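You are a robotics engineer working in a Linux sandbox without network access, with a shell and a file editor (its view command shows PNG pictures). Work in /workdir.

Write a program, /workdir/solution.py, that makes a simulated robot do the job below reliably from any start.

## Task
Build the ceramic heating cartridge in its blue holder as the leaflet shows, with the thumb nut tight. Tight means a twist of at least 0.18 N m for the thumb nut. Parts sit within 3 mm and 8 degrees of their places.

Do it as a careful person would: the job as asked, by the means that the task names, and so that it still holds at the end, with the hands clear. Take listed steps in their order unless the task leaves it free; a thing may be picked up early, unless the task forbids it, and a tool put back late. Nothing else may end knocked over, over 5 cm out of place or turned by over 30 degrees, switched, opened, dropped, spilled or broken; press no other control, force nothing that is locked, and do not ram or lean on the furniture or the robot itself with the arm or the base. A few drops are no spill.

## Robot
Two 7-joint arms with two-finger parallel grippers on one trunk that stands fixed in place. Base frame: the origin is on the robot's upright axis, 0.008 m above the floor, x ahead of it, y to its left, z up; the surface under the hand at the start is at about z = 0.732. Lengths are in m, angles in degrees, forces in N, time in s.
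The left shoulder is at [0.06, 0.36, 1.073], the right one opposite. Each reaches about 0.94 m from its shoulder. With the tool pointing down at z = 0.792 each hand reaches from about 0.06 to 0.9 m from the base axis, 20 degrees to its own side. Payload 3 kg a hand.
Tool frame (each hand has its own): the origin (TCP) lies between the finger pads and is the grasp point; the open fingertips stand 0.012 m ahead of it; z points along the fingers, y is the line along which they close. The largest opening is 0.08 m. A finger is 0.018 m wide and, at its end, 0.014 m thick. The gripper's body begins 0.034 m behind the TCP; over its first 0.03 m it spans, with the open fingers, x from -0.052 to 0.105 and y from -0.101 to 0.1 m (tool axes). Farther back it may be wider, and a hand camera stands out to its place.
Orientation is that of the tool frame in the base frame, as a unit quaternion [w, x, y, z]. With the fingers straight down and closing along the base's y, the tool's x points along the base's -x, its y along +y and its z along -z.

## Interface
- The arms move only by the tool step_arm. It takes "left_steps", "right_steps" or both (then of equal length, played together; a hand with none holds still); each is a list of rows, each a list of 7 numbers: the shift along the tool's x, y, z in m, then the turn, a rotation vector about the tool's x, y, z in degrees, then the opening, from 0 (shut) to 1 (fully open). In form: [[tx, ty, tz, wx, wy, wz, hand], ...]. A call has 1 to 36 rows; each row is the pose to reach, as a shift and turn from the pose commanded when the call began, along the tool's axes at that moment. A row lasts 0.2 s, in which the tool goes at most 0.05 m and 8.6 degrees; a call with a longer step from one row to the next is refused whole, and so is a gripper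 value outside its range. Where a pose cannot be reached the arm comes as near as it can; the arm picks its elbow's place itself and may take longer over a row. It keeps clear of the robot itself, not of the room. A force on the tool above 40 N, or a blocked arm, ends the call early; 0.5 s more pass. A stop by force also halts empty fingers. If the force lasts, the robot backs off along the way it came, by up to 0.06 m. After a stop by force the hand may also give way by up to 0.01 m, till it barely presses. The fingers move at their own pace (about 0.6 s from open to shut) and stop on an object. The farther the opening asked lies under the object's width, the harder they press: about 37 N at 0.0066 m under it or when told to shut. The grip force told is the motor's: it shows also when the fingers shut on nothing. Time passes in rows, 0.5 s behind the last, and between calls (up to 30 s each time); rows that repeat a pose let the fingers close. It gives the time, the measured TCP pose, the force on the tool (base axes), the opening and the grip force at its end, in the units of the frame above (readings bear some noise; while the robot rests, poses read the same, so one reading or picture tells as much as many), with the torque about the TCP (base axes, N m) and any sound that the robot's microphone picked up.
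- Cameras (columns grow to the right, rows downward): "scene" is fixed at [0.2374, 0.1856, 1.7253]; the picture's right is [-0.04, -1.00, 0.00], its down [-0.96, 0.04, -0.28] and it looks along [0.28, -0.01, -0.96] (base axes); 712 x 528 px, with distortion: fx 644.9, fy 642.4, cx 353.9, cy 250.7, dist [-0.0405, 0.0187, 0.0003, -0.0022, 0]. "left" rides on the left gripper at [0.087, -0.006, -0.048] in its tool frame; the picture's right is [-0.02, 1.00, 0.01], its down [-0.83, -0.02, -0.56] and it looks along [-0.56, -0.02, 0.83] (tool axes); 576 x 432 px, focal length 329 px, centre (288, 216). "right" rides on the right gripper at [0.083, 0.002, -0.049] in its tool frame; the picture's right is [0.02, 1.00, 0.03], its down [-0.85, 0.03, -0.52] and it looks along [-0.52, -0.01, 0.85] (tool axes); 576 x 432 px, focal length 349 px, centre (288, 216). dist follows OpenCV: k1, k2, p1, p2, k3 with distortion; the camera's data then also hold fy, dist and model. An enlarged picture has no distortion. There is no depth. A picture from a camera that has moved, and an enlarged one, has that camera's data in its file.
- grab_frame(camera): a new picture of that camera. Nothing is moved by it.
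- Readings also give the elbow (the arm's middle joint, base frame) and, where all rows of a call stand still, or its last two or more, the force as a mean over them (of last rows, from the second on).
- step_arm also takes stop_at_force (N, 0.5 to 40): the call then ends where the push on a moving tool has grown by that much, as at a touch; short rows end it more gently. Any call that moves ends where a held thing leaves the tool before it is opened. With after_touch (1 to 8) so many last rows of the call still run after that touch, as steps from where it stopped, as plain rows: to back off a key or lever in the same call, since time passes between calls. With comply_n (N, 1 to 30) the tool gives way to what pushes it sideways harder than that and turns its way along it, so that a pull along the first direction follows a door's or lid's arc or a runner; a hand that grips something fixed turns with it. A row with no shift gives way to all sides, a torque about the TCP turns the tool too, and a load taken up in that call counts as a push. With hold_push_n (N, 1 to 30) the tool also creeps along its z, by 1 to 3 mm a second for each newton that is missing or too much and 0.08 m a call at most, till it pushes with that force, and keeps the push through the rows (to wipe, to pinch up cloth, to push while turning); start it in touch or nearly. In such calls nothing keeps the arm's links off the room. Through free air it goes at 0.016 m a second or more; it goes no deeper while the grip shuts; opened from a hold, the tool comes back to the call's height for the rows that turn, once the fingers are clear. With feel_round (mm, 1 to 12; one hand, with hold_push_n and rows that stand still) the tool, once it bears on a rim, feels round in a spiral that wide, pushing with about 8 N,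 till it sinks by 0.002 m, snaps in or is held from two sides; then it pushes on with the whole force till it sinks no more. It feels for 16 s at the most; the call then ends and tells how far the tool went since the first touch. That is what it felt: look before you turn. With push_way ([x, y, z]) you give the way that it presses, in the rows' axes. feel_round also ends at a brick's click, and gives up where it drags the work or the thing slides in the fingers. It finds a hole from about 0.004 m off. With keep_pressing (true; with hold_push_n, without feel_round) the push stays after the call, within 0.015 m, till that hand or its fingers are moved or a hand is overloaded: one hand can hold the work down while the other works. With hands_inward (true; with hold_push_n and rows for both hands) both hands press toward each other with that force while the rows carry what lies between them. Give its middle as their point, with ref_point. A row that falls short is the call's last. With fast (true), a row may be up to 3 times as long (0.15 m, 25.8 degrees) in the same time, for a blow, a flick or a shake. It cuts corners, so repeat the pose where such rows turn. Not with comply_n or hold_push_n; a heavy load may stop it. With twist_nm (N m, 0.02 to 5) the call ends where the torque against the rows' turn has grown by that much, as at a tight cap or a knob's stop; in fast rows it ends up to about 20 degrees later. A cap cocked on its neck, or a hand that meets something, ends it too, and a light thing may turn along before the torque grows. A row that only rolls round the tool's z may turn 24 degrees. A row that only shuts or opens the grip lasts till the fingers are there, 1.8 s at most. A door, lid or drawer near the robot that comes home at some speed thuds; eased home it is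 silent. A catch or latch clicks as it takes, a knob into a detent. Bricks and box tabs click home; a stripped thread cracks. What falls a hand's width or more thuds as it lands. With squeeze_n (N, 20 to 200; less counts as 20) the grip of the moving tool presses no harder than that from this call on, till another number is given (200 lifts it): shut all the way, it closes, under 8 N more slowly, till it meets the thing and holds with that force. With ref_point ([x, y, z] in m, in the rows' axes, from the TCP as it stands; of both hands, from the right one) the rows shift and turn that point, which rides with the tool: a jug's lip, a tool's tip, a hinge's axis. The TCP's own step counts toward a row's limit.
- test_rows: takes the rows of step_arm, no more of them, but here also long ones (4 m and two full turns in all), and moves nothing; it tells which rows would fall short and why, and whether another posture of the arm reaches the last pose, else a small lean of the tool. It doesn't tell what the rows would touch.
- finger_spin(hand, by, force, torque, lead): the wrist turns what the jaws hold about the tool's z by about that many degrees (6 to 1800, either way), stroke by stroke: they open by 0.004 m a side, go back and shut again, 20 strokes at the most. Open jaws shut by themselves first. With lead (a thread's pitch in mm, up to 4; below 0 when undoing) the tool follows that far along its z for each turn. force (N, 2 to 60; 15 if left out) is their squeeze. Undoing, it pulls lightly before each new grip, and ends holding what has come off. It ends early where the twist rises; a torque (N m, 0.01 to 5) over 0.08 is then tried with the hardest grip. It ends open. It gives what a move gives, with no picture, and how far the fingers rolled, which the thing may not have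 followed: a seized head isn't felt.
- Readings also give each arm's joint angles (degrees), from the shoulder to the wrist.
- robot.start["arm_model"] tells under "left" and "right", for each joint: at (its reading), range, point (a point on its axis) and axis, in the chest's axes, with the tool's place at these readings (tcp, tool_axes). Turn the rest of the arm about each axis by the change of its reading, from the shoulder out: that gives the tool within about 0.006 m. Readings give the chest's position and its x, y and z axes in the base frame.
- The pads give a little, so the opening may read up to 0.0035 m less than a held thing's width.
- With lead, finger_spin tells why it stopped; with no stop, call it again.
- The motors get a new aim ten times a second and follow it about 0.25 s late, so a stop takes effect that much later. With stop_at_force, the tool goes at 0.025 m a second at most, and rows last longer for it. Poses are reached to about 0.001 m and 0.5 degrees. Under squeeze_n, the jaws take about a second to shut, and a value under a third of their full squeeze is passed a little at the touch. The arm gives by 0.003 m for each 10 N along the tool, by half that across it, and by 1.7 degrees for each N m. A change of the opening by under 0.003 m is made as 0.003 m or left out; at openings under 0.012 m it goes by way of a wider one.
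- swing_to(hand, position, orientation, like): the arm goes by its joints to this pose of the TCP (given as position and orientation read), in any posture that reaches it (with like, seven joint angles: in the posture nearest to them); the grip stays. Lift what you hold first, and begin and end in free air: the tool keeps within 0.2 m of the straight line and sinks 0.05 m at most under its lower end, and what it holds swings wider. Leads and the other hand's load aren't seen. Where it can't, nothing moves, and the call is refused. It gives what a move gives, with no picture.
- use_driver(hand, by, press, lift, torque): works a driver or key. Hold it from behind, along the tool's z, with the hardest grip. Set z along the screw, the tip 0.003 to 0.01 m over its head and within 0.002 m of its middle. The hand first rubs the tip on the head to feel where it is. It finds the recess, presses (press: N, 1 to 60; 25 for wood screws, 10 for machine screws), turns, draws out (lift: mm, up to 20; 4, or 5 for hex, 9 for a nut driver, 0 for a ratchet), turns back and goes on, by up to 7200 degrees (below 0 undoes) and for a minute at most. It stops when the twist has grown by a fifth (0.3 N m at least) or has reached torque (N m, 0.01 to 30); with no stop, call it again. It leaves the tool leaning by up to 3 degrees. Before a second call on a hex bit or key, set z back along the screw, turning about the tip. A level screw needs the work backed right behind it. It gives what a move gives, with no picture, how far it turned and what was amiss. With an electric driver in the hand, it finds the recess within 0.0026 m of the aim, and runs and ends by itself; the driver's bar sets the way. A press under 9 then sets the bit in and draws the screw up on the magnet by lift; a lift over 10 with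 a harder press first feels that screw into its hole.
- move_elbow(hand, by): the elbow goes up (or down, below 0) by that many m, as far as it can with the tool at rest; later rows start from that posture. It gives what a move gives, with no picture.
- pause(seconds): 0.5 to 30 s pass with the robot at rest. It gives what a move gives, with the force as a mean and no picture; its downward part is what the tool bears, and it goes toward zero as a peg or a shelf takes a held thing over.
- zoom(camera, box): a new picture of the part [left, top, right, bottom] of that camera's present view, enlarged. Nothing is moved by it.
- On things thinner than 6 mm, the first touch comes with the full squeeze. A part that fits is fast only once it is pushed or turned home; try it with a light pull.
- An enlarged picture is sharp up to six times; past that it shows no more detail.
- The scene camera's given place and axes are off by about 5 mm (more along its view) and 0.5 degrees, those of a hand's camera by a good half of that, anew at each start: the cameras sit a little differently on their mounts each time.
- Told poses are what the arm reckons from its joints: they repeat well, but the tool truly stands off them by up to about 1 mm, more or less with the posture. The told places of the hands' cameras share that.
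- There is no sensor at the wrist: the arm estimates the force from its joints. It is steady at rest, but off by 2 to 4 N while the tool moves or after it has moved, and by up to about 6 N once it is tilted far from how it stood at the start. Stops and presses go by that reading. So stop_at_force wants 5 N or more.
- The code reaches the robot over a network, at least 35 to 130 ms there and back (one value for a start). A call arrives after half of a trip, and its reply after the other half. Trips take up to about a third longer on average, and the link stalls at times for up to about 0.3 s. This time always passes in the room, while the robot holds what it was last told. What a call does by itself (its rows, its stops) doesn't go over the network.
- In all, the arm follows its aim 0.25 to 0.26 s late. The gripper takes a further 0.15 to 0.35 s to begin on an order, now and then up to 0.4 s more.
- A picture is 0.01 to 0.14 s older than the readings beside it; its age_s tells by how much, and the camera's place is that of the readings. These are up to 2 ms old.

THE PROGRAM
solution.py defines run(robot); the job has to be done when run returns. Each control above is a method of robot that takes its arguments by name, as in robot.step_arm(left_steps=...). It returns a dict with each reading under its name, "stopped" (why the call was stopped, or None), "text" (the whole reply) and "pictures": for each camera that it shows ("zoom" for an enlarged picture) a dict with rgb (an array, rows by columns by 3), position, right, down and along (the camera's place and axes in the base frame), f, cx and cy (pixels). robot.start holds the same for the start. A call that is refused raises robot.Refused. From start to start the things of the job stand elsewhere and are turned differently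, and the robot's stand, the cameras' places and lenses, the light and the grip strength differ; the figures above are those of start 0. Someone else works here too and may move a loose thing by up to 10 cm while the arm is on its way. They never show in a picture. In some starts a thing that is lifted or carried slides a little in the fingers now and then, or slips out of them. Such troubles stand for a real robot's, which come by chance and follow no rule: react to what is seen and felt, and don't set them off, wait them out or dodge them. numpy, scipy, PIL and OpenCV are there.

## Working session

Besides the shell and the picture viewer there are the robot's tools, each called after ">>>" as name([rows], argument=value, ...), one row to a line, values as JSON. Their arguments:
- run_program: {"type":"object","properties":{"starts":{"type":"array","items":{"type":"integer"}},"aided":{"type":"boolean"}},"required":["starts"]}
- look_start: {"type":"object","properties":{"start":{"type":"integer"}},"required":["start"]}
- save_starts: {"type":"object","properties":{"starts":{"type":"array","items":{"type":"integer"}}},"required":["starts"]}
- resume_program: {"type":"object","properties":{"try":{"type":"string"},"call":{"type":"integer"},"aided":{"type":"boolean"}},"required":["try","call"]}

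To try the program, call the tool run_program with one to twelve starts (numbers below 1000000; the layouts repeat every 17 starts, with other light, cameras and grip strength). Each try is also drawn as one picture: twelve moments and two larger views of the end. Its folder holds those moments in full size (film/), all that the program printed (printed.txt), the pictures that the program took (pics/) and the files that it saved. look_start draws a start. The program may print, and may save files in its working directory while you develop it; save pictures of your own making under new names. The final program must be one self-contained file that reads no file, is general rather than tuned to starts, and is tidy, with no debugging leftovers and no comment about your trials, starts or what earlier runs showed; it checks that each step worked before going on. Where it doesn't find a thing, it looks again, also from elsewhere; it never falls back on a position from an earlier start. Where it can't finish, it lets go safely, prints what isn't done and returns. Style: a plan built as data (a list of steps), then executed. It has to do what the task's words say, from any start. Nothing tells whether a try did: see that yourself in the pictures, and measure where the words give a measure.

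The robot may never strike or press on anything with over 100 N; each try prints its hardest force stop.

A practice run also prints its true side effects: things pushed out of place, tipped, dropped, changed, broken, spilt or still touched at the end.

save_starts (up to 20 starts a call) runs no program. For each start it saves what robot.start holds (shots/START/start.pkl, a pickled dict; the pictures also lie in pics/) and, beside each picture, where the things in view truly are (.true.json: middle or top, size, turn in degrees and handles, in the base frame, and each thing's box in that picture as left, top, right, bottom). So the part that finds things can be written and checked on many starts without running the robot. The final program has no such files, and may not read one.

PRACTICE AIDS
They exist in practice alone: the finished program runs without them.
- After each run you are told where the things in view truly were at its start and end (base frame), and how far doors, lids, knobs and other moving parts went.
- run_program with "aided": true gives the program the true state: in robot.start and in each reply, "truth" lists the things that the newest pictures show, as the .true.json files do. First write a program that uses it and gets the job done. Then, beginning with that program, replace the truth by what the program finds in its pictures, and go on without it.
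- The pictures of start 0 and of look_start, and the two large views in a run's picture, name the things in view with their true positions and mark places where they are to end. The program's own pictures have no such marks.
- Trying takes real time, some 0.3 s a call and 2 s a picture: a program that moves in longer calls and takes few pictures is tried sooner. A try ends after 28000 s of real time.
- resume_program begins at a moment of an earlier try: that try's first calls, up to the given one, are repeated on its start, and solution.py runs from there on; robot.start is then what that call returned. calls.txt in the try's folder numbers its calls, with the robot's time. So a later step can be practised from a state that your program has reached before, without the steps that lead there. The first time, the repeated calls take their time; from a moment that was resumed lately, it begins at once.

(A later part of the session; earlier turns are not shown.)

```bash
cd /workdir && wc -l src/* && cat src/70*
```

```text
   18 src/00_head.py
  114 src/10_geometry.py
  215 src/20_shapes.py
  197 src/30_vision.py
  168 src/32_finding.py
   74 src/35_body.py
  122 src/40_arm.py
  134 src/45_bench.py
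  168 src/50_pilot.py
  128 src/55_survey.py
  168 src/60_grasp.py
  484 src/70_job.py
   54 src/80_plan.py
 2044 total


# ---------------------------------------------------------------- the job

class Job:
    """The steps of the job and their checks. The left arm builds; the right one fetches."""

    def __init__(self, robot, parts):
        self.bench, readings = Bench(parts), dict(robot.start)
        self.arm, self.helper = (Worker(robot, side, readings, self.bench) for side in ("left", "right"))
        self.arm.partner, self.helper.partner = self.helper, self.arm

    # -- getting ready

    def find_holder(self):
        arm, bench = self.arm, self.bench
        self.helper.glide(self.helper.home, SURVEY_HEIGHT)
        arm.set_opening(arm.FULL_OPENING)
        for x, aside in ((500, -140), (500, -20), (520, -280), (420, -140), (600, -140), (500, -420)):
            arm.glide(np.array([x, arm.linkage.shoulder[1] + aside, SURVEY_HEIGHT, 0, 12]), SURVEY_HEIGHT)
            score, pose, scale = find_holder(arm.look())
            if score > 0.52:
                bench.holder, bench.scale = pose, scale
                return
        raise Setback("the blue holder is not in sight")

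    def survey(self):
        arm, bench = self.arm, self.bench
        arm.travel(arm.vantage(bench.holder.p, SURVEY_HEIGHT, 0, 12))
        views = [arm.look(), *panorama(arm, bench.holder.p, bearing(bench.left) + np.arange(0, 360, 60)),
                 *panorama(arm, bench.holder.p - bench.left * 160 + bench.front * 80,
                           bearing(bench.left) - np.array([130, 190]))]
        self.map_bench(views)
        before = arm.mount_error
        bench.holder, scale = calibrate(arm, HOLDER, bench.holder, SURVEY_HEIGHT - 40, SURVEY_HEIGHT + 20)
        bench.set_level(bench.holder.p[2], scale)
        for view in views:
            view.pose = view.pose @ before.inverse() @ arm.mount_error
        self.map_bench(views)

    def map_bench(self, views):
        bench = self.bench
        bench.left_edge = find_bench_edge(views, bench.holder.p, bench.left) or 300.0
        bench.front_edge = find_bench_edge(views, bench.holder.p, bench.front) or bench.UNSEEN_EDGE
        bench.fixtures = find_fixtures(views, bench)

    def find_parts(self):
        look_around(self.arm)
        absent = self.bench.missing()
        if absent:
            raise Setback("not in sight: " + ", ".join(shape.name for shape in absent))

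    def sharpen_sight(self):
        """Calibrates the camera once more, from close by, on the ceramic piece that stands most free."""
        arm, bench = self.arm, self.bench
        tall = bench.obstacles()[bench.obstacles()[:, 2] > bench.height + 60]

        def room(thing):
            return min(apart(tall, thing.pose.p).min(), bench.from_wall(thing.pose.p) - 100,
                       820 - apart(thing.pose.p, arm.linkage.shoulder)) - 40 * thing.shape.grooves

        thing = max((thing for thing in bench.loose if thing.shape in CERAMICS and thing.upright), key=room)
        scale = self.calibrate_on(arm, thing)
        bench.set_level(thing.pose.p[2], scale)

    def calibrate_on(self, arm, thing):
        """Calibrates a hand's camera on an upright part and returns the kit's scale; a part that has gone is sought."""
        bench = self.bench
        try:
            thing.pose, scale = calibrate(arm, thing.shape, thing.pose, bench.height + 85, bench.height + 150)
        except Setback:
            self.helper.travel(self.helper.home)
            bench.loose.remove(thing)
            look_around(self.arm, thing.pose.p)
            raise
        return scale

    # -- handling

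    def take(self, shape, goal, **terms):
        """Picks up a part of this kind so that it can be brought to a goal; returns its pose there."""
        arm, bench = self.arm, self.bench
        plan = functools.partial(plan_transfer, arm, goal=goal, **terms)
        arm.berth = arm.WIDE_BERTH
        for _ in range(10):
            if bench.unsettled is not None or not bench.all_of(shape):
                place, bench.unsettled = bench.unsettled, None
                look_around(arm, place)
            things = bench.all_of(shape)
            if not things:
                raise Setback(f"no {shape.name} is in sight")
            arm.relax()
            transfer = plan(things)
            if transfer is None and self.move_one_of(things):
                continue
            transfer = transfer or plan(things, most_fall=ROD_TOP)
            if transfer is None:
                self.make_room(things[0])
            elif transfer := self.pick_up(arm, transfer, plan):
                return transfer.arrival
        raise Setback(f"the {shape.name} could not be picked up")

    def make_room(self, thing):
        """For a thing that neither hand can get at: first lets the arm pass closer, then moves a neighbour away."""
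        if self.arm.berth > self.arm.NARROW_BERTH:
            self.arm.berth = self.arm.NARROW_BERTH
        elif not self.move_one_of([other for other in self.bench.loose if 0 < apart(other.middle, thing.middle) < 80]):
            raise Setback(f"neither hand can get at the {thing.shape.name}")

    def pick_up(self, arm, transfer, plan):
        """Hovers over a thing, looks again, takes it and lifts it. Returns the transfer as made, or None."""
        bench, thing = self.bench, transfer.thing
        shape = thing.shape
        arm.opening = approach_opening(shape, bench.scale)
        for _ in range(3):
            bench.grasps_tried = np.vstack([bench.grasps_tried, transfer.grasp])
            arm.travel(hover_stance(arm, thing, transfer.grasp))
            expected = thing.pose
            if not self.confirm(arm, thing) or thing.shape is not shape:
                if bench.missing():
                    look_around(arm, expected.p)
                return None
            grasp = transfer.grasp + np.append(thing.pose.p - expected.p, [0, 0])
            room = arm.room_for_hand(grasp[None], arm.opening, bench.obstacles(but=thing.pose.p))[0]
            turned = max(abs(wrap(thing.pose.yaw - expected.yaw, 180)), abs(thing.pose.tilt - expected.tilt))
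            if apart(thing.pose.p, expected.p) < 6 and turned < 6 and room > 1.5:
                break
            transfer = plan([thing])
            if transfer is None:
                return None
        else:
            return None
        self.close_on(arm, thing, grasp)
        if thing.upright:
            self.check_grip(arm, ON_TABLE)
        arm.move(arm.aim.shifted(UP * HOVER), 12)
        self.check_load(arm)
        return transfer

    def close_on(self, arm, thing, grasp):
        if arm.move(Pose.of(grasp + RISE * 24), 12) or arm.move(Pose.of(grasp), 5, stop_at_force=8):
            if arm.pose.p[2] > grasp[2] + 2:
                raise Setback(f"the fingers met something beside the {thing.shape.name}")
        arm.set_opening(0)
        arm.load, arm.grip = thing, arm.pose.inverse() @ thing.pose
        self.bench.loose = [other for other in self.bench.loose if other is not thing]

    def confirm(self, arm, thing):
        """Looks at a thing from close by, and at what stands round it."""
        bench = self.bench
        scan(arm, arm.look(), thing.pose.p)
        if thing not in bench.loose:
            return False
        if thing.shape is HEAD:
            block = measure(arm, HEAD_BLOCK, thing.pose, ON_TABLE, 10, range(-45, 45, 5))[0]
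            guesses = [block, block.turned(UP * 90)]
            pose, support = best_fit(head_views(arm, block), HEAD, guesses, bench.scale, ON_TABLE)
        elif thing.upright:
            pose, support = measure(arm, thing.shape, thing.pose, ON_TABLE, 3)
        else:
            pose, support = measure(arm, thing.shape.fallen, thing.pose, FALLEN, 0)
        thing.pose = bench.grounded(thing.shape, pose)
        if support < 0.4 or abs(pose.p[2] - thing.pose.p[2]) > 2.5:
            bench.loose.remove(thing)
        return thing in bench.loose

    def check_load(self, arm):
        shape = arm.load.shape
        if arm.width < (1.2 * ROD_RADIUS if shape is HEAD else 1.5 * shape.radius):
            self.bench.fallen.add(shape)
            arm.load, self.bench.unsettled = None, self.bench.under(arm.pose.p)
            raise Slip(f"the {shape.name} is not in the fingers")

    def check_grip(self, arm, freedom=FREE):
        """Sees how the thing lies in the fingers; once off the bench, it may have slid down in them."""
        self.check_load(arm)
        shape = arm.load.shape
        if arm.in_sight(shape, arm.grip) < LEAST_SIGHT:
            return
        slides = np.arange(0, min(shape.height, 25) if freedom is FREE else 1, 4)
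        if shape is HEAD:
            pose, support = measure_head(arm, arm.held, freedom, -slides)
        else:
            pose, support = measure(arm, shape, arm.held, freedom, 10, lifts=-slides[:4])
        if support < 0.45:
            raise Setback(f"the {shape.name} does not lie in the fingers as it should")
        if shape in (WASHER, NUT) and np.linalg.norm(pose.p - arm.held.p) < 5:
            pose = arm.held.toward(pose, 0.4)  # glints on the metal's edges can feign so small a shift
        arm.grip = arm.pose.inverse() @ pose

    def put_down(self, arm, pose):
        """Stands the held thing on the bench."""
        thing, stance = arm.load, (pose @ arm.grip.inverse()).stance
        arm.travel(stance + RISE * HOVER)
        self.check_load(arm)
        arm.move(Pose.of(stance + RISE * 12), 12)
        arm.move(Pose.of(stance - RISE * 1.5), 2, stop_at_force=6)
        if not thing.upright:
            self.bench.unsettled = self.bench.under(pose.p)
        thing.pose = pose
        self.bench.loose.append(thing)
        self.let_go(arm, thing.shape)
        arm.move(arm.aim.shifted(UP * HOVER), 12)

    def let_go(self, arm, shape):
        arm.set_opening(approach_opening(shape, self.bench.scale))
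        arm.load = None

    def move_one_of(self, things):
        """Moves one of the things to a handy place, tipping it up if it has fallen; tells whether there is a way."""
        for arm in (self.arm, self.helper):
            if arm is self.helper:
                self.arm.travel(self.arm.home)
            for place in free_places(self.bench, {arm, self.arm})[:6]:
                plan = functools.partial(plan_transfer, arm, goal=Pose(place))
                transfer = plan(things)
                if transfer is None:
                    continue
                if not arm.calibrated:
                    thing = transfer.thing
                    if thing.upright:
                        self.calibrate_on(arm, thing)
                    else:
                        calibrate(arm, HOLDER, self.bench.holder, SURVEY_HEIGHT - 40, SURVEY_HEIGHT + 20)
                    transfer = plan([thing])
                if transfer := transfer and self.pick_up(arm, transfer, plan):
                    self.put_down(arm, transfer.arrival)
                self.helper.travel(self.helper.home)
                return True
        return False

    def stand_head_up(self):
        """Looks where the terminal head has come down, and stands it on the bench if it isn't standing there."""
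        arm, bench = self.arm, self.bench
        for _ in range(3):
            stances = [arm.vantage(bench.unsettled + UP * 30, SURVEY_HEIGHT, yaw, 10) for yaw in range(0, 360, 60)]
            views = [arm.look() for _ in itertools.chain([arm.pose], arm.tour(stances))]
            pose, support = find_strayed_head(views, bench.unsettled, bench.scale)
            if support < 0.45 or pose.tilt < 3 and pose.p[2] < bench.height + 3:
                return
            arm.relax()
            grasp, *way_up = raising_arc(arm, pose)
            bench.grasps_tried = np.vstack([bench.grasps_tried, grasp])
            arm.opening = approach_opening(HEAD, bench.scale)
            arm.travel(grasp + RISE * HOVER)
            self.close_on(arm, Thing(pose, HEAD), grasp)
            if arm.play([Pose.of(stance) for stance in way_up], stop_at_force=15):
                self.let_go(arm, HEAD)
                raise Setback("the terminal head would not come up")
            self.check_load(arm)
            self.put_aside(arm)

    def bring(self, pose, pace, **options):
        """Moves the held thing straight to a pose."""
        stopped = self.arm.move(pose @ self.arm.grip.inverse(), pace, **options)
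        self.check_load(self.arm)
        return stopped

    def lower(self, pose, pace):
        """Lowers the held thing till it bears on something; tells whether it got to the pose."""
        at_rest = self.arm.force[2]
        for _ in range(4):
            height = self.arm.pose.p[2]
            if not self.bring(pose, pace, stop_at_force=6):
                return True
            if self.arm.force[2] > at_rest + 5 or height - self.arm.pose.p[2] < 2.5:
                break
        return False

    # -- building

    @contextlib.contextmanager
    def placing(self, shape):
        """Ends with the hand opened and lifted, also if the part slips out right over its place and may be in it."""
        try:
            yield
        except Slip:
            if apart(self.bench.unsettled, self.bench.holder.p) > 12:
                raise
        self.let_go(self.arm, shape)
        self.arm.rise()

    def seat_head(self):
        if self.bench.unsettled is not None and HEAD in self.bench.missing():
            self.stand_head_up()
        seat = self.take(HEAD, self.bench.seat, keyed=True)
        with self.placing(HEAD):
            self.lead_into_pocket(seat)
        self.bench.head = self.bench.seat

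    def lead_into_pocket(self, seat):
        arm, bench = self.arm, self.bench
        self.check_grip(arm)
        over_seat = (seat.shifted(UP * (HOVER - POCKET_FLOOR)) @ arm.grip.inverse()).stance
        arm.travel(over_seat, height=over_seat[2])
        for height in (24, 17):
            self.check_grip(arm)
            holder, support = measure(arm, HOLDER, bench.holder, ON_TABLE, 0)
            if support > 0.3:
                bench.holder = holder.at_height(bench.height)
            seat = aligned(bench.seat, arm.held)
            self.bring(seat.shifted(UP * height), 5)
        self.bring(seat.shifted(UP * 14), 3)
        self.lower(seat.shifted(UP * -3), 2)
        if arm.held.p[2] > seat.p[2] + 4:
            raise Setback("the terminal head caught on the pocket's rim")

    def thread(self, shape):
        bench = self.bench
        tip = self.take(shape, bench.head.shifted(UP * ROD_TOP * bench.scale), keyed=shape.pin_holes, onto_rod=True)
        with self.placing(shape):
            self.lead_down_rod(shape, tip)
        bench.stack.append(shape)

    def lead_down_rod(self, shape, tip):
        """Leads the held part down the rod, as far as the hand can follow it."""
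        arm, bench = self.arm, self.bench
        arm.travel(sighting_stance((tip @ arm.grip.inverse()).stance, bench), touching=tip.p)
        for _ in range(4):
            self.check_grip(arm)
            self.sight_rod()
            tip = bench.head.shifted(UP * ROD_TOP * bench.scale)
            tip = aligned(tip, arm.held) if shape.pin_holes else Pose(tip.p, rotation(UP * arm.held.yaw))
            for height in (12, 6, 2):
                self.bring(tip.shifted(UP * height), 10)
            depth = min(guided_depth(arm.grip, bench.scale), bench.bare_rod + 1)
            if self.lower(tip.shifted(UP * -6), 2):
                self.lower(tip.shifted(UP * -depth), 3)
            reached = tip.p[2] - arm.held.p[2]
            if reached > (4 if shape is NUT else min(depth - 4, (ROD_TOP - PIN_TOP) * bench.scale + 7)):
                return
            arm.move(arm.aim.at_height(bench.travel_height - 6), 5)
            arm.move(Pose.of(sighting_stance((tip @ arm.grip.inverse()).stance, bench)), 12)
        raise Setback(f"the {shape.name} would not go down the rod")

    def sight_rod(self):
        arm, bench = self.arm, self.bench
        shape = replace(ROD_TIP, foot=max(ROD_TIP.foot, bench.stack_top / bench.scale + 1))
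        view = arm.look(bench.head.place(np.outer([ROD_TIP.foot + 5, ROD_TOP], UP) * bench.scale), 16)
        guess = search(view, shape, bench.head, bench.scale, 3, grid=0.25)
        pose, support = fit([view], shape, guess, bench.scale, UPRIGHT)
        if support > 0.3:
            bench.head = pose.at_height(bench.head.p[2])

    def find_top_part(self, raised=0.0):
        """The pose of the part last put on, if it is seen in its place or at most so far above it."""
        arm, bench = self.arm, self.bench
        shape, place = bench.built()[-1]
        face = place.place(UP * shape.face * bench.scale)
        others = [arm.vantage(face, bench.travel_height, 72 * number, 20 * (number % 2)) for number in range(5)]
        for _ in itertools.chain([arm.pose], arm.tour(others)):
            pose, support = (measure_head(arm, place, FREE) if shape is HEAD
                             else measure(arm, shape, place, LEVEL, 2, lifts=np.arange(0, raised + 1, 3)))
            if support > 0.42 and apart(pose.p, place.p) < 3.5 and -3 < pose.p[2] - place.p[2] < raised + 2.5:
                return pose
        return None

    def check_top_part(self):
        bench = self.bench
        shape = bench.built()[-1][0]
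        if self.find_top_part(NUT_TRAVEL * (shape is NUT)):
            return
        bench.fallen.add(shape)
        if shape is HEAD:
            bench.head, bench.unsettled = None, bench.holder.p
        else:
            bench.stack.pop()
            look_around(self.arm, bench.holder.p)
            if shape in bench.missing():
                raise DeadEnd(f"the {shape.name} is seen neither in its place nor on the bench")
        raise Setback(f"the {shape.name} has come down beside its place")

    def reach_for_nut(self):
        """Brings the open fingers round the nut, with the wrist in the middle of its range."""
        arm, bench = self.arm, self.bench
        arm.rise()
        arm.relax()
        nut = self.find_top_part(NUT_TRAVEL)
        if nut is None:
            raise Setback("the thumb nut is not seen on the rod")
        arm.opening = approach_opening(NUT, bench.scale)
        height = max(nut.p[2] - bench.head.p[2] + NUT.height * bench.scale, bench.stack_top) - 1
        grasp = np.array([*bench.head.place(UP * height), arm.easy_yaw, 0])
        arm.travel(grasp + RISE * 20, touching=nut.p)
        if arm.move(Pose.of(grasp), 5, stop_at_force=8) and arm.pose.p[2] > grasp[2] + 2:
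            raise Setback("the fingers met something beside the thumb nut")

    def run_nut_down(self):
        arm = self.arm
        for _ in range(5):
            self.reach_for_nut()
            reply = arm.call("finger_spin", hand=arm.side, by=1080, lead=THREAD_PITCH, torque=PROOF_TORQUE)
            arm.set_opening(arm.opening)
            arm.glide(np.array([*arm.pose.at_height(self.bench.travel_height).p, arm.easy_yaw, 0]))
            if reply["stopped"] and self.find_top_part():
                return
        raise Setback("the thumb nut does not run down")

    def tighten_nut(self):
        """Runs the nut down, then wrings it with the hardest grip till it is well tight or the fingers slip."""
        arm = self.arm
        self.run_nut_down()
        self.reach_for_nut()
        start, opening = arm.aim, arm.opening
        idle, proofs = list(arm.twists(start)), 0
        for _ in range(6):
            arm.move(start)
            arm.set_opening(0)
            felt, withstood = [], 0.0
            for twist, offset in zip(arm.twists(start), idle):
                felt.append(twist - offset)
                withstood = max(withstood, sum(felt[-3:]) / 3)
                if withstood > FINAL_TORQUE:
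                    break
            arm.set_opening(opening)
            proofs += withstood > PROOF_TORQUE
            if withstood > FINAL_TORQUE or proofs == 3:
                print(f"The thumb nut withstands {withstood:.2f} N m.")
                return arm.rise()
        raise Setback("the thumb nut does not get tight")

    def check_nut(self):
        if not self.find_top_part():
            raise Setback("the thumb nut is not seen down on the washer")

    def stand_clear(self):
        for arm in (self.helper, self.arm):
            arm.travel(arm.home)

    def recover(self):
        """Frees the hands after a setback, and trusts no earlier sighting of the loose parts."""
        for thing in self.bench.loose:
            thing.looks = 1
        for arm in (self.helper, self.arm):
            if arm.load:
                arm.set_opening(0)
                with contextlib.suppress(Setback):
                    self.check_load(arm)
            if not arm.load and arm.width < 30:
                arm.set_opening(40)
            arm.rise()
            if arm.load:
                self.put_aside(arm)
        if self.bench.holder:
            self.helper.travel(self.helper.home)

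    def start_afresh(self):
        """Forgets where the loose parts were, and looks the whole bench over again."""
        self.bench.loose = []
        look_around(self.arm)

    def put_aside(self, arm):
        """Stands the held thing on a free place; if there is no way to one, on whatever is under it."""
        bench, shape, axes = self.bench, arm.load.shape, righted(arm.held, arm.pose.stance)
        opening, places = approach_opening(shape, bench.scale), free_places(bench, {arm, self.arm})[:12]
        for wanted, place, turn in itertools.product((arm.MARGIN, 0), places, (0, 30, -30, 90, -90, 180)):
            pose = resting(shape, place, rotation(UP * turn) @ axes, bench.scale)
            if arm.rehearse([((pose @ arm.grip.inverse()).stance[None], opening, None)])[0] > wanted:
                bench.unsettled = place
                return self.put_down(arm, pose)
        bench.unsettled = bench.under(arm.held.p)
        arm.move(arm.aim.shifted(bench.unsettled - arm.held.p), 4, stop_at_force=6)
        self.let_go(arm, shape)
        arm.rise()


def head_views(arm, pose):
    scale = arm.bench.scale
    return [arm.look(pose.place(UP * 20), 60), arm.look(pose.place(np.outer([135, 195], UP) * scale), 18)]


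def measure_head(arm, pose, freedom, lifts=(0,)):
    """The pose of the terminal head, which may have shifted or swung about its tip, and the share that fits."""
    views, scale, guesses = head_views(arm, pose), arm.bench.scale, [pose]
    for lifted in (pose.shifted(UP * lift) for lift in lifts):
        shifted = search(views[0], HEAD_BLOCK, lifted, scale, 24, range(-40, 41, 5), 1.0)
        tip = lifted.place(UP * ROD_TOP * scale)
        guesses += [shifted, shifted.turned(np.degrees(np.cross(unit(lifted.p - tip), unit(shifted.p - tip))))]
    return best_fit(views, HEAD, guesses, scale, freedom, 2.5)


def aligned(goal, pose):
    """The goal, or the goal turned by half a turn, whichever is nearer to a pose."""
    return goal if abs(wrap(goal.yaw - pose.yaw)) < 90 else goal.turned(UP * 180)
```

```bash
cd /workdir && ls runs/060_start181/pics | grep png | sed -n 60,140p | tr '\n' ' '; echo; sed -n 100,215p runs/060_start181/calls.txt | tr '\n' ';'; cat src/60*
```

```text
105_zoom.png 107_zoom.png 110_zoom.png 112_zoom.png 115_zoom.png 117_zoom.png 120_left.png 121_zoom.png 122_zoom.png 123_zoom.png 124_zoom.png 125_zoom.png 126_zoom.png 127_zoom.png 132_zoom.png 133_zoom.png 138_left.png 143_left.png 146_left.png 148_left.png 151_left.png 152_zoom.png 153_zoom.png 154_zoom.png 155_zoom.png 156_zoom.png 157_zoom.png 158_zoom.png 159_zoom.png 162_left.png 163_zoom.png 164_zoom.png 165_zoom.png 166_zoom.png 167_zoom.png 168_zoom.png 169_zoom.png 174_zoom.png 175_zoom.png 177_zoom.png 178_zoom.png 184_left.png 186_left.png 188_left.png 190_left.png 194_left.png 199_left.png 200_zoom.png 201_zoom.png 202_zoom.png 203_zoom.png 204_zoom.png 205_zoom.png 206_zoom.png 207_zoom.png 209_left.png 210_zoom.png 211_zoom.png 212_zoom.png 213_zoom.png 215_zoom.png 216_zoom.png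 217_zoom.png 219_left.png 220_zoom.png 221_zoom.png 222_zoom.png 223_zoom.png 224_zoom.png 225_zoom.png 226_zoom.png 227_zoom.png 228_zoom.png 229_zoom.png 231_left.png 232_zoom.png 233_zoom.png 234_zoom.png 235_zoom.png 237_zoom.png 239_left.png 
100 128.3 s step_arm;101 128.4 s grab_frame;102 128.6 s zoom;103 128.9 s zoom;104 129.2 s zoom;105 129.6 s zoom;106 129.9 s zoom;107 130.1 s zoom;108 130.2 s zoom;109 131.3 s step_arm;110 133.9 s step_arm;111 135.7 s step_arm;112 135.8 s zoom;113 135.9 s zoom;114 137.2 s step_arm;115 138.8 s step_arm;116 140.1 s step_arm;117 140.9 s step_arm;118 141.0 s grab_frame;119 142.3 s swing_to;120 147.5 s step_arm;121 148.3 s step_arm;122 148.4 s grab_frame;123 149.8 s swing_to;124 152.2 s step_arm;125 152.3 s grab_frame;126 154.7 s step_arm;127 154.8 s grab_frame;128 162.5 s step_arm;129 162.6 s grab_frame;130 162.8 s zoom;131 163.2 s zoom;132 163.5 s zoom;133 163.8 s zoom;134 164.1 s zoom;135 164.5 s zoom;136 164.8 s zoom;137 165.2 s zoom;138 166.8 s swing_to;139 168.8 s step_arm;140 168.9 s grab_frame;141 169.1 s zoom;142 169.4 s zoom;143 169.7 s zoom;144 170.0 s zoom;145 170.4 s zoom;146 170.6 s zoom;147 170.7 s zoom;148 171.8 s step_arm;149 173.4 s step_arm;150 175.0 s step_arm;151 175.1 s zoom;152 175.2 s zoom;153 176.7 s step_arm;154 176.8 s zoom;155 177.0 s zoom;156 178.2 s step_arm;157 179.9 s step_arm;158 180.8 s step_arm;159 181.7 s step_arm;160 181.8 s grab_frame;161 184.1 s step_arm;162 184.2 s grab_frame;163 186.7 s step_arm;164 186.8 s grab_frame;165 189.2 s step_arm;166 189.3 s grab_frame;167 194.7 s step_arm;168 195.9 s step_arm;169 196.0 s grab_frame;170 205.1 s swing_to;171 207.8 s step_arm;172 209.8 s step_arm;173 209.9 s grab_frame;174 210.1 s zoom;175 210.4 s zoom;176 210.8 s zoom;177 211.1 s zoom;178 211.4 s zoom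;179 211.7 s zoom;180 212.0 s zoom;181 212.3 s zoom;182 214.9 s step_arm;183 215.0 s grab_frame;184 215.2 s zoom;185 215.5 s zoom;186 215.8 s zoom;187 216.1 s zoom;188 216.4 s zoom;189 216.7 s zoom;190 217.0 s zoom;191 220.4 s step_arm;192 220.5 s grab_frame;193 220.7 s zoom;194 221.0 s zoom;195 221.4 s zoom;196 221.7 s zoom;197 222.0 s zoom;198 222.4 s zoom;199 222.7 s zoom;200 223.1 s zoom;201 223.4 s zoom;202 223.7 s zoom;203 226.4 s step_arm;204 226.5 s grab_frame;205 226.7 s zoom;206 227.0 s zoom;207 227.4 s zoom;208 227.7 s zoom;209 228.0 s zoom;210 230.7 s step_arm;211 230.8 s grab_frame;212 231.0 s zoom;213 231.3 s zoom;214 231.6 s zoom;215 232.0 s zoom;

# ---------------------------------------------------------------- choosing a grasp

HOVER = 45.0
LEANS, TURNS = (45, 30, 15, 0, -10, -20), (0, -70, 70, -140, 140)
LEAST_LEAN, MOST_LEAN, LEANING_HEIGHT = -25.0, 50.0, 18.0  # what the hand can do so near the bench
GENTLE_FALL = 75.0
LEAST_SIGHT = 0.33


@dataclass
class Transfer:
    """The stance in which a thing is taken, and the pose in which it is to arrive."""
    thing: Thing
    grasp: np.ndarray
    arrival: Pose


def approach_opening(shape, scale):
    return 38.0 if shape is HEAD else 2 * shape.radius * scale + 14


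def fingertip_depth(lean):
    return 12 * np.cos(np.radians(lean)) + 9 * abs(np.sin(np.radians(lean)))


def guided_depth(grip, scale):
    """How far a held part can be led down the rod before the rod or a pin would meet the hand."""
    depths = np.arange(0.0, ROD_TOP)
    gaps = box_gaps(hand_boxes(0)[4:], grip.place((TIPS - UP * ROD_TOP) * scale + depths[:, None, None] * UP))
    free = np.all(gaps > np.array([ROD_RADIUS, PIN_RADIUS, PIN_RADIUS]) + 2.5, axis=1)
    return depths[np.argmin(np.append(free, False)) - 1]


def grasps(arm, thing, onto_rod):
    """The stances in which the fingers could take an upright thing.

    For the rod, the camera has to look well down on a washer or nut to see just where its bore is.
    """
    shape, scale, stances = thing.shape, arm.bench.scale, []
    for lean in LEANS[1:] if shape is HEAD else LEANS[:-2] if onto_rod and shape not in CERAMICS else LEANS:
        if shape is HEAD:
            height = PIN_TOP * scale + fingertip_depth(lean) + 5
        else:
            height = max(shape.height * scale - (4 if shape.pin_holes else 1), fingertip_depth(lean) + 1.5)
        cut_off = arm.in_sight(shape, Pose.of([0, 0, height, 0, lean]).inverse()) < 0.6
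        offset = 3 if shape in CERAMICS and (lean > 30 or cut_off) else 0
        stances += [[*(thing.pose.p + UP * height + heading(yaw) * offset), yaw, lean] for yaw in range(0, 360, 15)]
    return np.array(stances)


def righting_grasps(thing, bench):
    """The stances in which the fingers could take a fallen thing so as to tip it up."""
    x, y, z = thing.pose.place(thing.shape.middle * bench.scale)
    yaws = range(0, 360, 15) if thing.pose.tilt > 160 else bearing(thing.pose.R[:, 2]) + np.array([0, 180])
    return np.array([[x, y, max(z, bench.height + LEANING_HEIGHT - 2 * (lean < 45)), yaw, lean]
                     for yaw in yaws for lean in np.linspace(LEAST_LEAN, MOST_LEAN, 7)])


def righted(pose, stance):
    """The axes of a held thing, once the hand has leant as far as it can to bring it upright."""
    hinge, axis, lean = heading(stance[3] + 90), pose.R[:, 2], stance[4]
    needed = np.degrees(np.arctan2(np.cross(axis, UP) @ hinge, axis[2])) if pose.tilt < 160 else -180 * np.sign(lean)
    return rotation(hinge * np.clip(needed, min(LEAST_LEAN - lean, 0), max(MOST_LEAN - lean, 0))) @ pose.R


def raising_arc(arm, pose):
    """The stances in which the hand takes a strayed head by its rod and tips it up over its block's edge.

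    On the way the head may swivel round to suit the arm. As it comes upright it is lifted, so that its
    underside doesn't bear on the holder or on a part.
    """
    bench, yaw, holds = arm.bench, bearing(pose.R[:, 2]), []
    hinge, bulk = heading(yaw - 90), bench.bulk(HEAD, pose)[:, :3]
    edge = pose.p + np.cross(pose.R[:, 2], hinge) * BLOCK_HALF * bench.scale
    for from_tip, turn, lean in itertools.product((12, 40, 60, 80, 100), (0, 180), LEANS):
        x, y, z = pose.place(UP * (ROD_TOP - from_tip) * bench.scale)
        grasp = Pose.of([x, y, max(z, bench.height + fingertip_depth(lean) + 1.5), yaw + turn, lean])
        if z > bench.height + 6 and box_gaps(hand_boxes(0)[4:], grasp.local(bulk)).min() > 6:
            holds.append((grasp, from_tip + 40 * bench.tries_like(grasp.stance)))
    for swivel in sorted(range(-180, 181, 45), key=abs):
        arcs = np.array([[grasp.turned(hinge * pose.tilt * share, edge).turned(UP * swivel * share, edge).stance
                          + RISE * HOVER * share ** 4 for share in np.linspace(0, 1, 33)] for grasp, _ in holds])
        stops = [arm.raised(arcs[:, 0], bench.travel_height), *arcs.swapaxes(0, 1)[::4]]
        free = arm.rehearse([(stop, approach_opening(HEAD, bench.scale), None) for stop in stops], bench.height) > 1
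        costs = np.array([cost for _, cost in holds]) + abs(arcs[..., 4]).max(axis=1)
        if free.any():
            return arcs[np.argmin(np.where(free, costs, np.inf))]
    raise Setback("the hand can't get at the fallen terminal head")


def awkwardness(arm, thing, grasp):
    """What speaks against a grasp: its lean, the wrist's turn, a poor view of the held thing, earlier tries."""
    blind = thing.upright and arm.in_sight(thing.shape, Pose.of(grasp).inverse() @ thing.pose) < LEAST_SIGHT
    return abs(grasp[4]) / 2 + abs(wrap(grasp[3] - arm.pose.yaw)) / 20 + 60 * blind + 25 * arm.bench.tries_like(grasp)


def plan_transfer(arm, things, goal, keyed=False, onto_rod=False, most_fall=GENTLE_FALL):
    """The best way to bring one of the things to a goal pose, or None.

    A keyed thing has to arrive turned like the goal, give or take half a turn. With onto_rod the
    goal is the rod's tip, and the thing is led down till it has no more than most_fall left to slide.
    """
    bench, best, least_cost = arm.bench, None, np.inf
    for thing in (thing for thing in things if thing.upright or not onto_rod):
        opening, options = approach_opening(thing.shape, bench.scale), []
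        stances = grasps(arm, thing, onto_rod) if thing.upright else righting_grasps(thing, bench)
        turns = wrap(goal.yaw - thing.pose.yaw + np.array([0, 180])) if keyed else TURNS[not thing.upright:]
        rooms = arm.room_for_hand(stances, opening, bench.obstacles(but=thing.pose.p))
        for stance in stances[rooms >= arm.MARGIN]:
            grip, depth, fall = Pose.of(stance).inverse() @ thing.pose, 0, 0
            if onto_rod:
                depth = min(guided_depth(grip, bench.scale), bench.bare_rod)
                fall = bench.bare_rod - depth
                if fall > most_fall:
                    continue
            unturned = resting(thing.shape, goal.p, righted(thing.pose, stance), bench.scale)
            cost = max(fall - 40, 0) + 4 * unturned.tilt + awkwardness(arm, thing, stance)
            for turn in turns:
                arrival = unturned.turned(UP * turn, goal.p)
                end = arrival.shifted(-UP * depth) @ grip.inverse()
                options.append((cost + abs(turn) / 30, stance, arrival, end.stance))
        options.sort(key=lambda option: option[0])
        for first in range(0, len(options), 60):
            costs, starts, arrivals, ends = map(np.array, zip(*options[first:first + 60]))
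            if costs[0] >= least_cost - 5:
                break
            over_goal = sighting_stance(ends, bench) if onto_rod else ends + RISE * HOVER
            rooms = arm.rehearse([(starts + RISE * HOVER, opening, None), (starts, opening, thing.pose.p),
                                  (starts + RISE * HOVER, opening, thing.pose.p), (over_goal, opening, thing.pose.p),
                                  (ends, opening, goal.p)])
            costs = np.where(rooms >= arm.MARGIN, costs + 2 * np.maximum(15 - rooms, 0), np.inf)
            if costs.min() < least_cost:
                best, least_cost = Transfer(thing, starts[costs.argmin()], arrivals[costs.argmin()]), costs.min()
    return best


def drawn_back(stance, by):
    """A stance shifted level, away from the camera's side."""
    return stance + np.insert(heading(stance[..., 3]), [3, 3], 0, axis=-1) * by


def hover_stance(arm, thing, grasp):
    """The stance over a grasp, drawn back if need be, from which the camera has the thing in view."""
    def sight(stance):
        return min(arm.in_sight(thing.shape, Pose.of(stance).inverse() @ thing.pose), 0.9)

    over = grasp + RISE * (HOVER - 2 * min(grasp[4], 0))
    if thing.shape is HEAD or sight(over) == 0.9:
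        return over
    return max([over, *arm.reachable([drawn_back(over, by) for by in (12, 24)])], key=sight)


def sighting_stance(stance, bench):
    """The stance over the rod from which the camera sees the tip past the held part."""
    aside = drawn_back(stance, np.clip(stance[..., 4:] * 1.2, 0, 55))
    return aside + RISE * (bench.travel_height - 6 - stance[..., 2:3])


def free_places(bench, arms):
    """Places round the holder to put a thing down, the roomiest and the handiest for these arms first."""
    places = np.vstack([circle(bench.holder.p, radius, 18)[:, :3] for radius in (140, 180, 220)])
    obstacles = bench.obstacles()
    gaps = apart(places[:, None], obstacles) - obstacles[:, 3] - np.clip(obstacles[:, 2] - bench.height - 30, 0, 70)
    room = np.minimum(gaps.min(axis=1), bench.from_edges(places) - 20)
    strain = np.max([abs(apart(places, arm.linkage.shoulder) - 540) for arm in arms], axis=0)
    return [places[index] for index in np.argsort(strain / 4 - np.minimum(room, 90)) if room[index] > 40]
```

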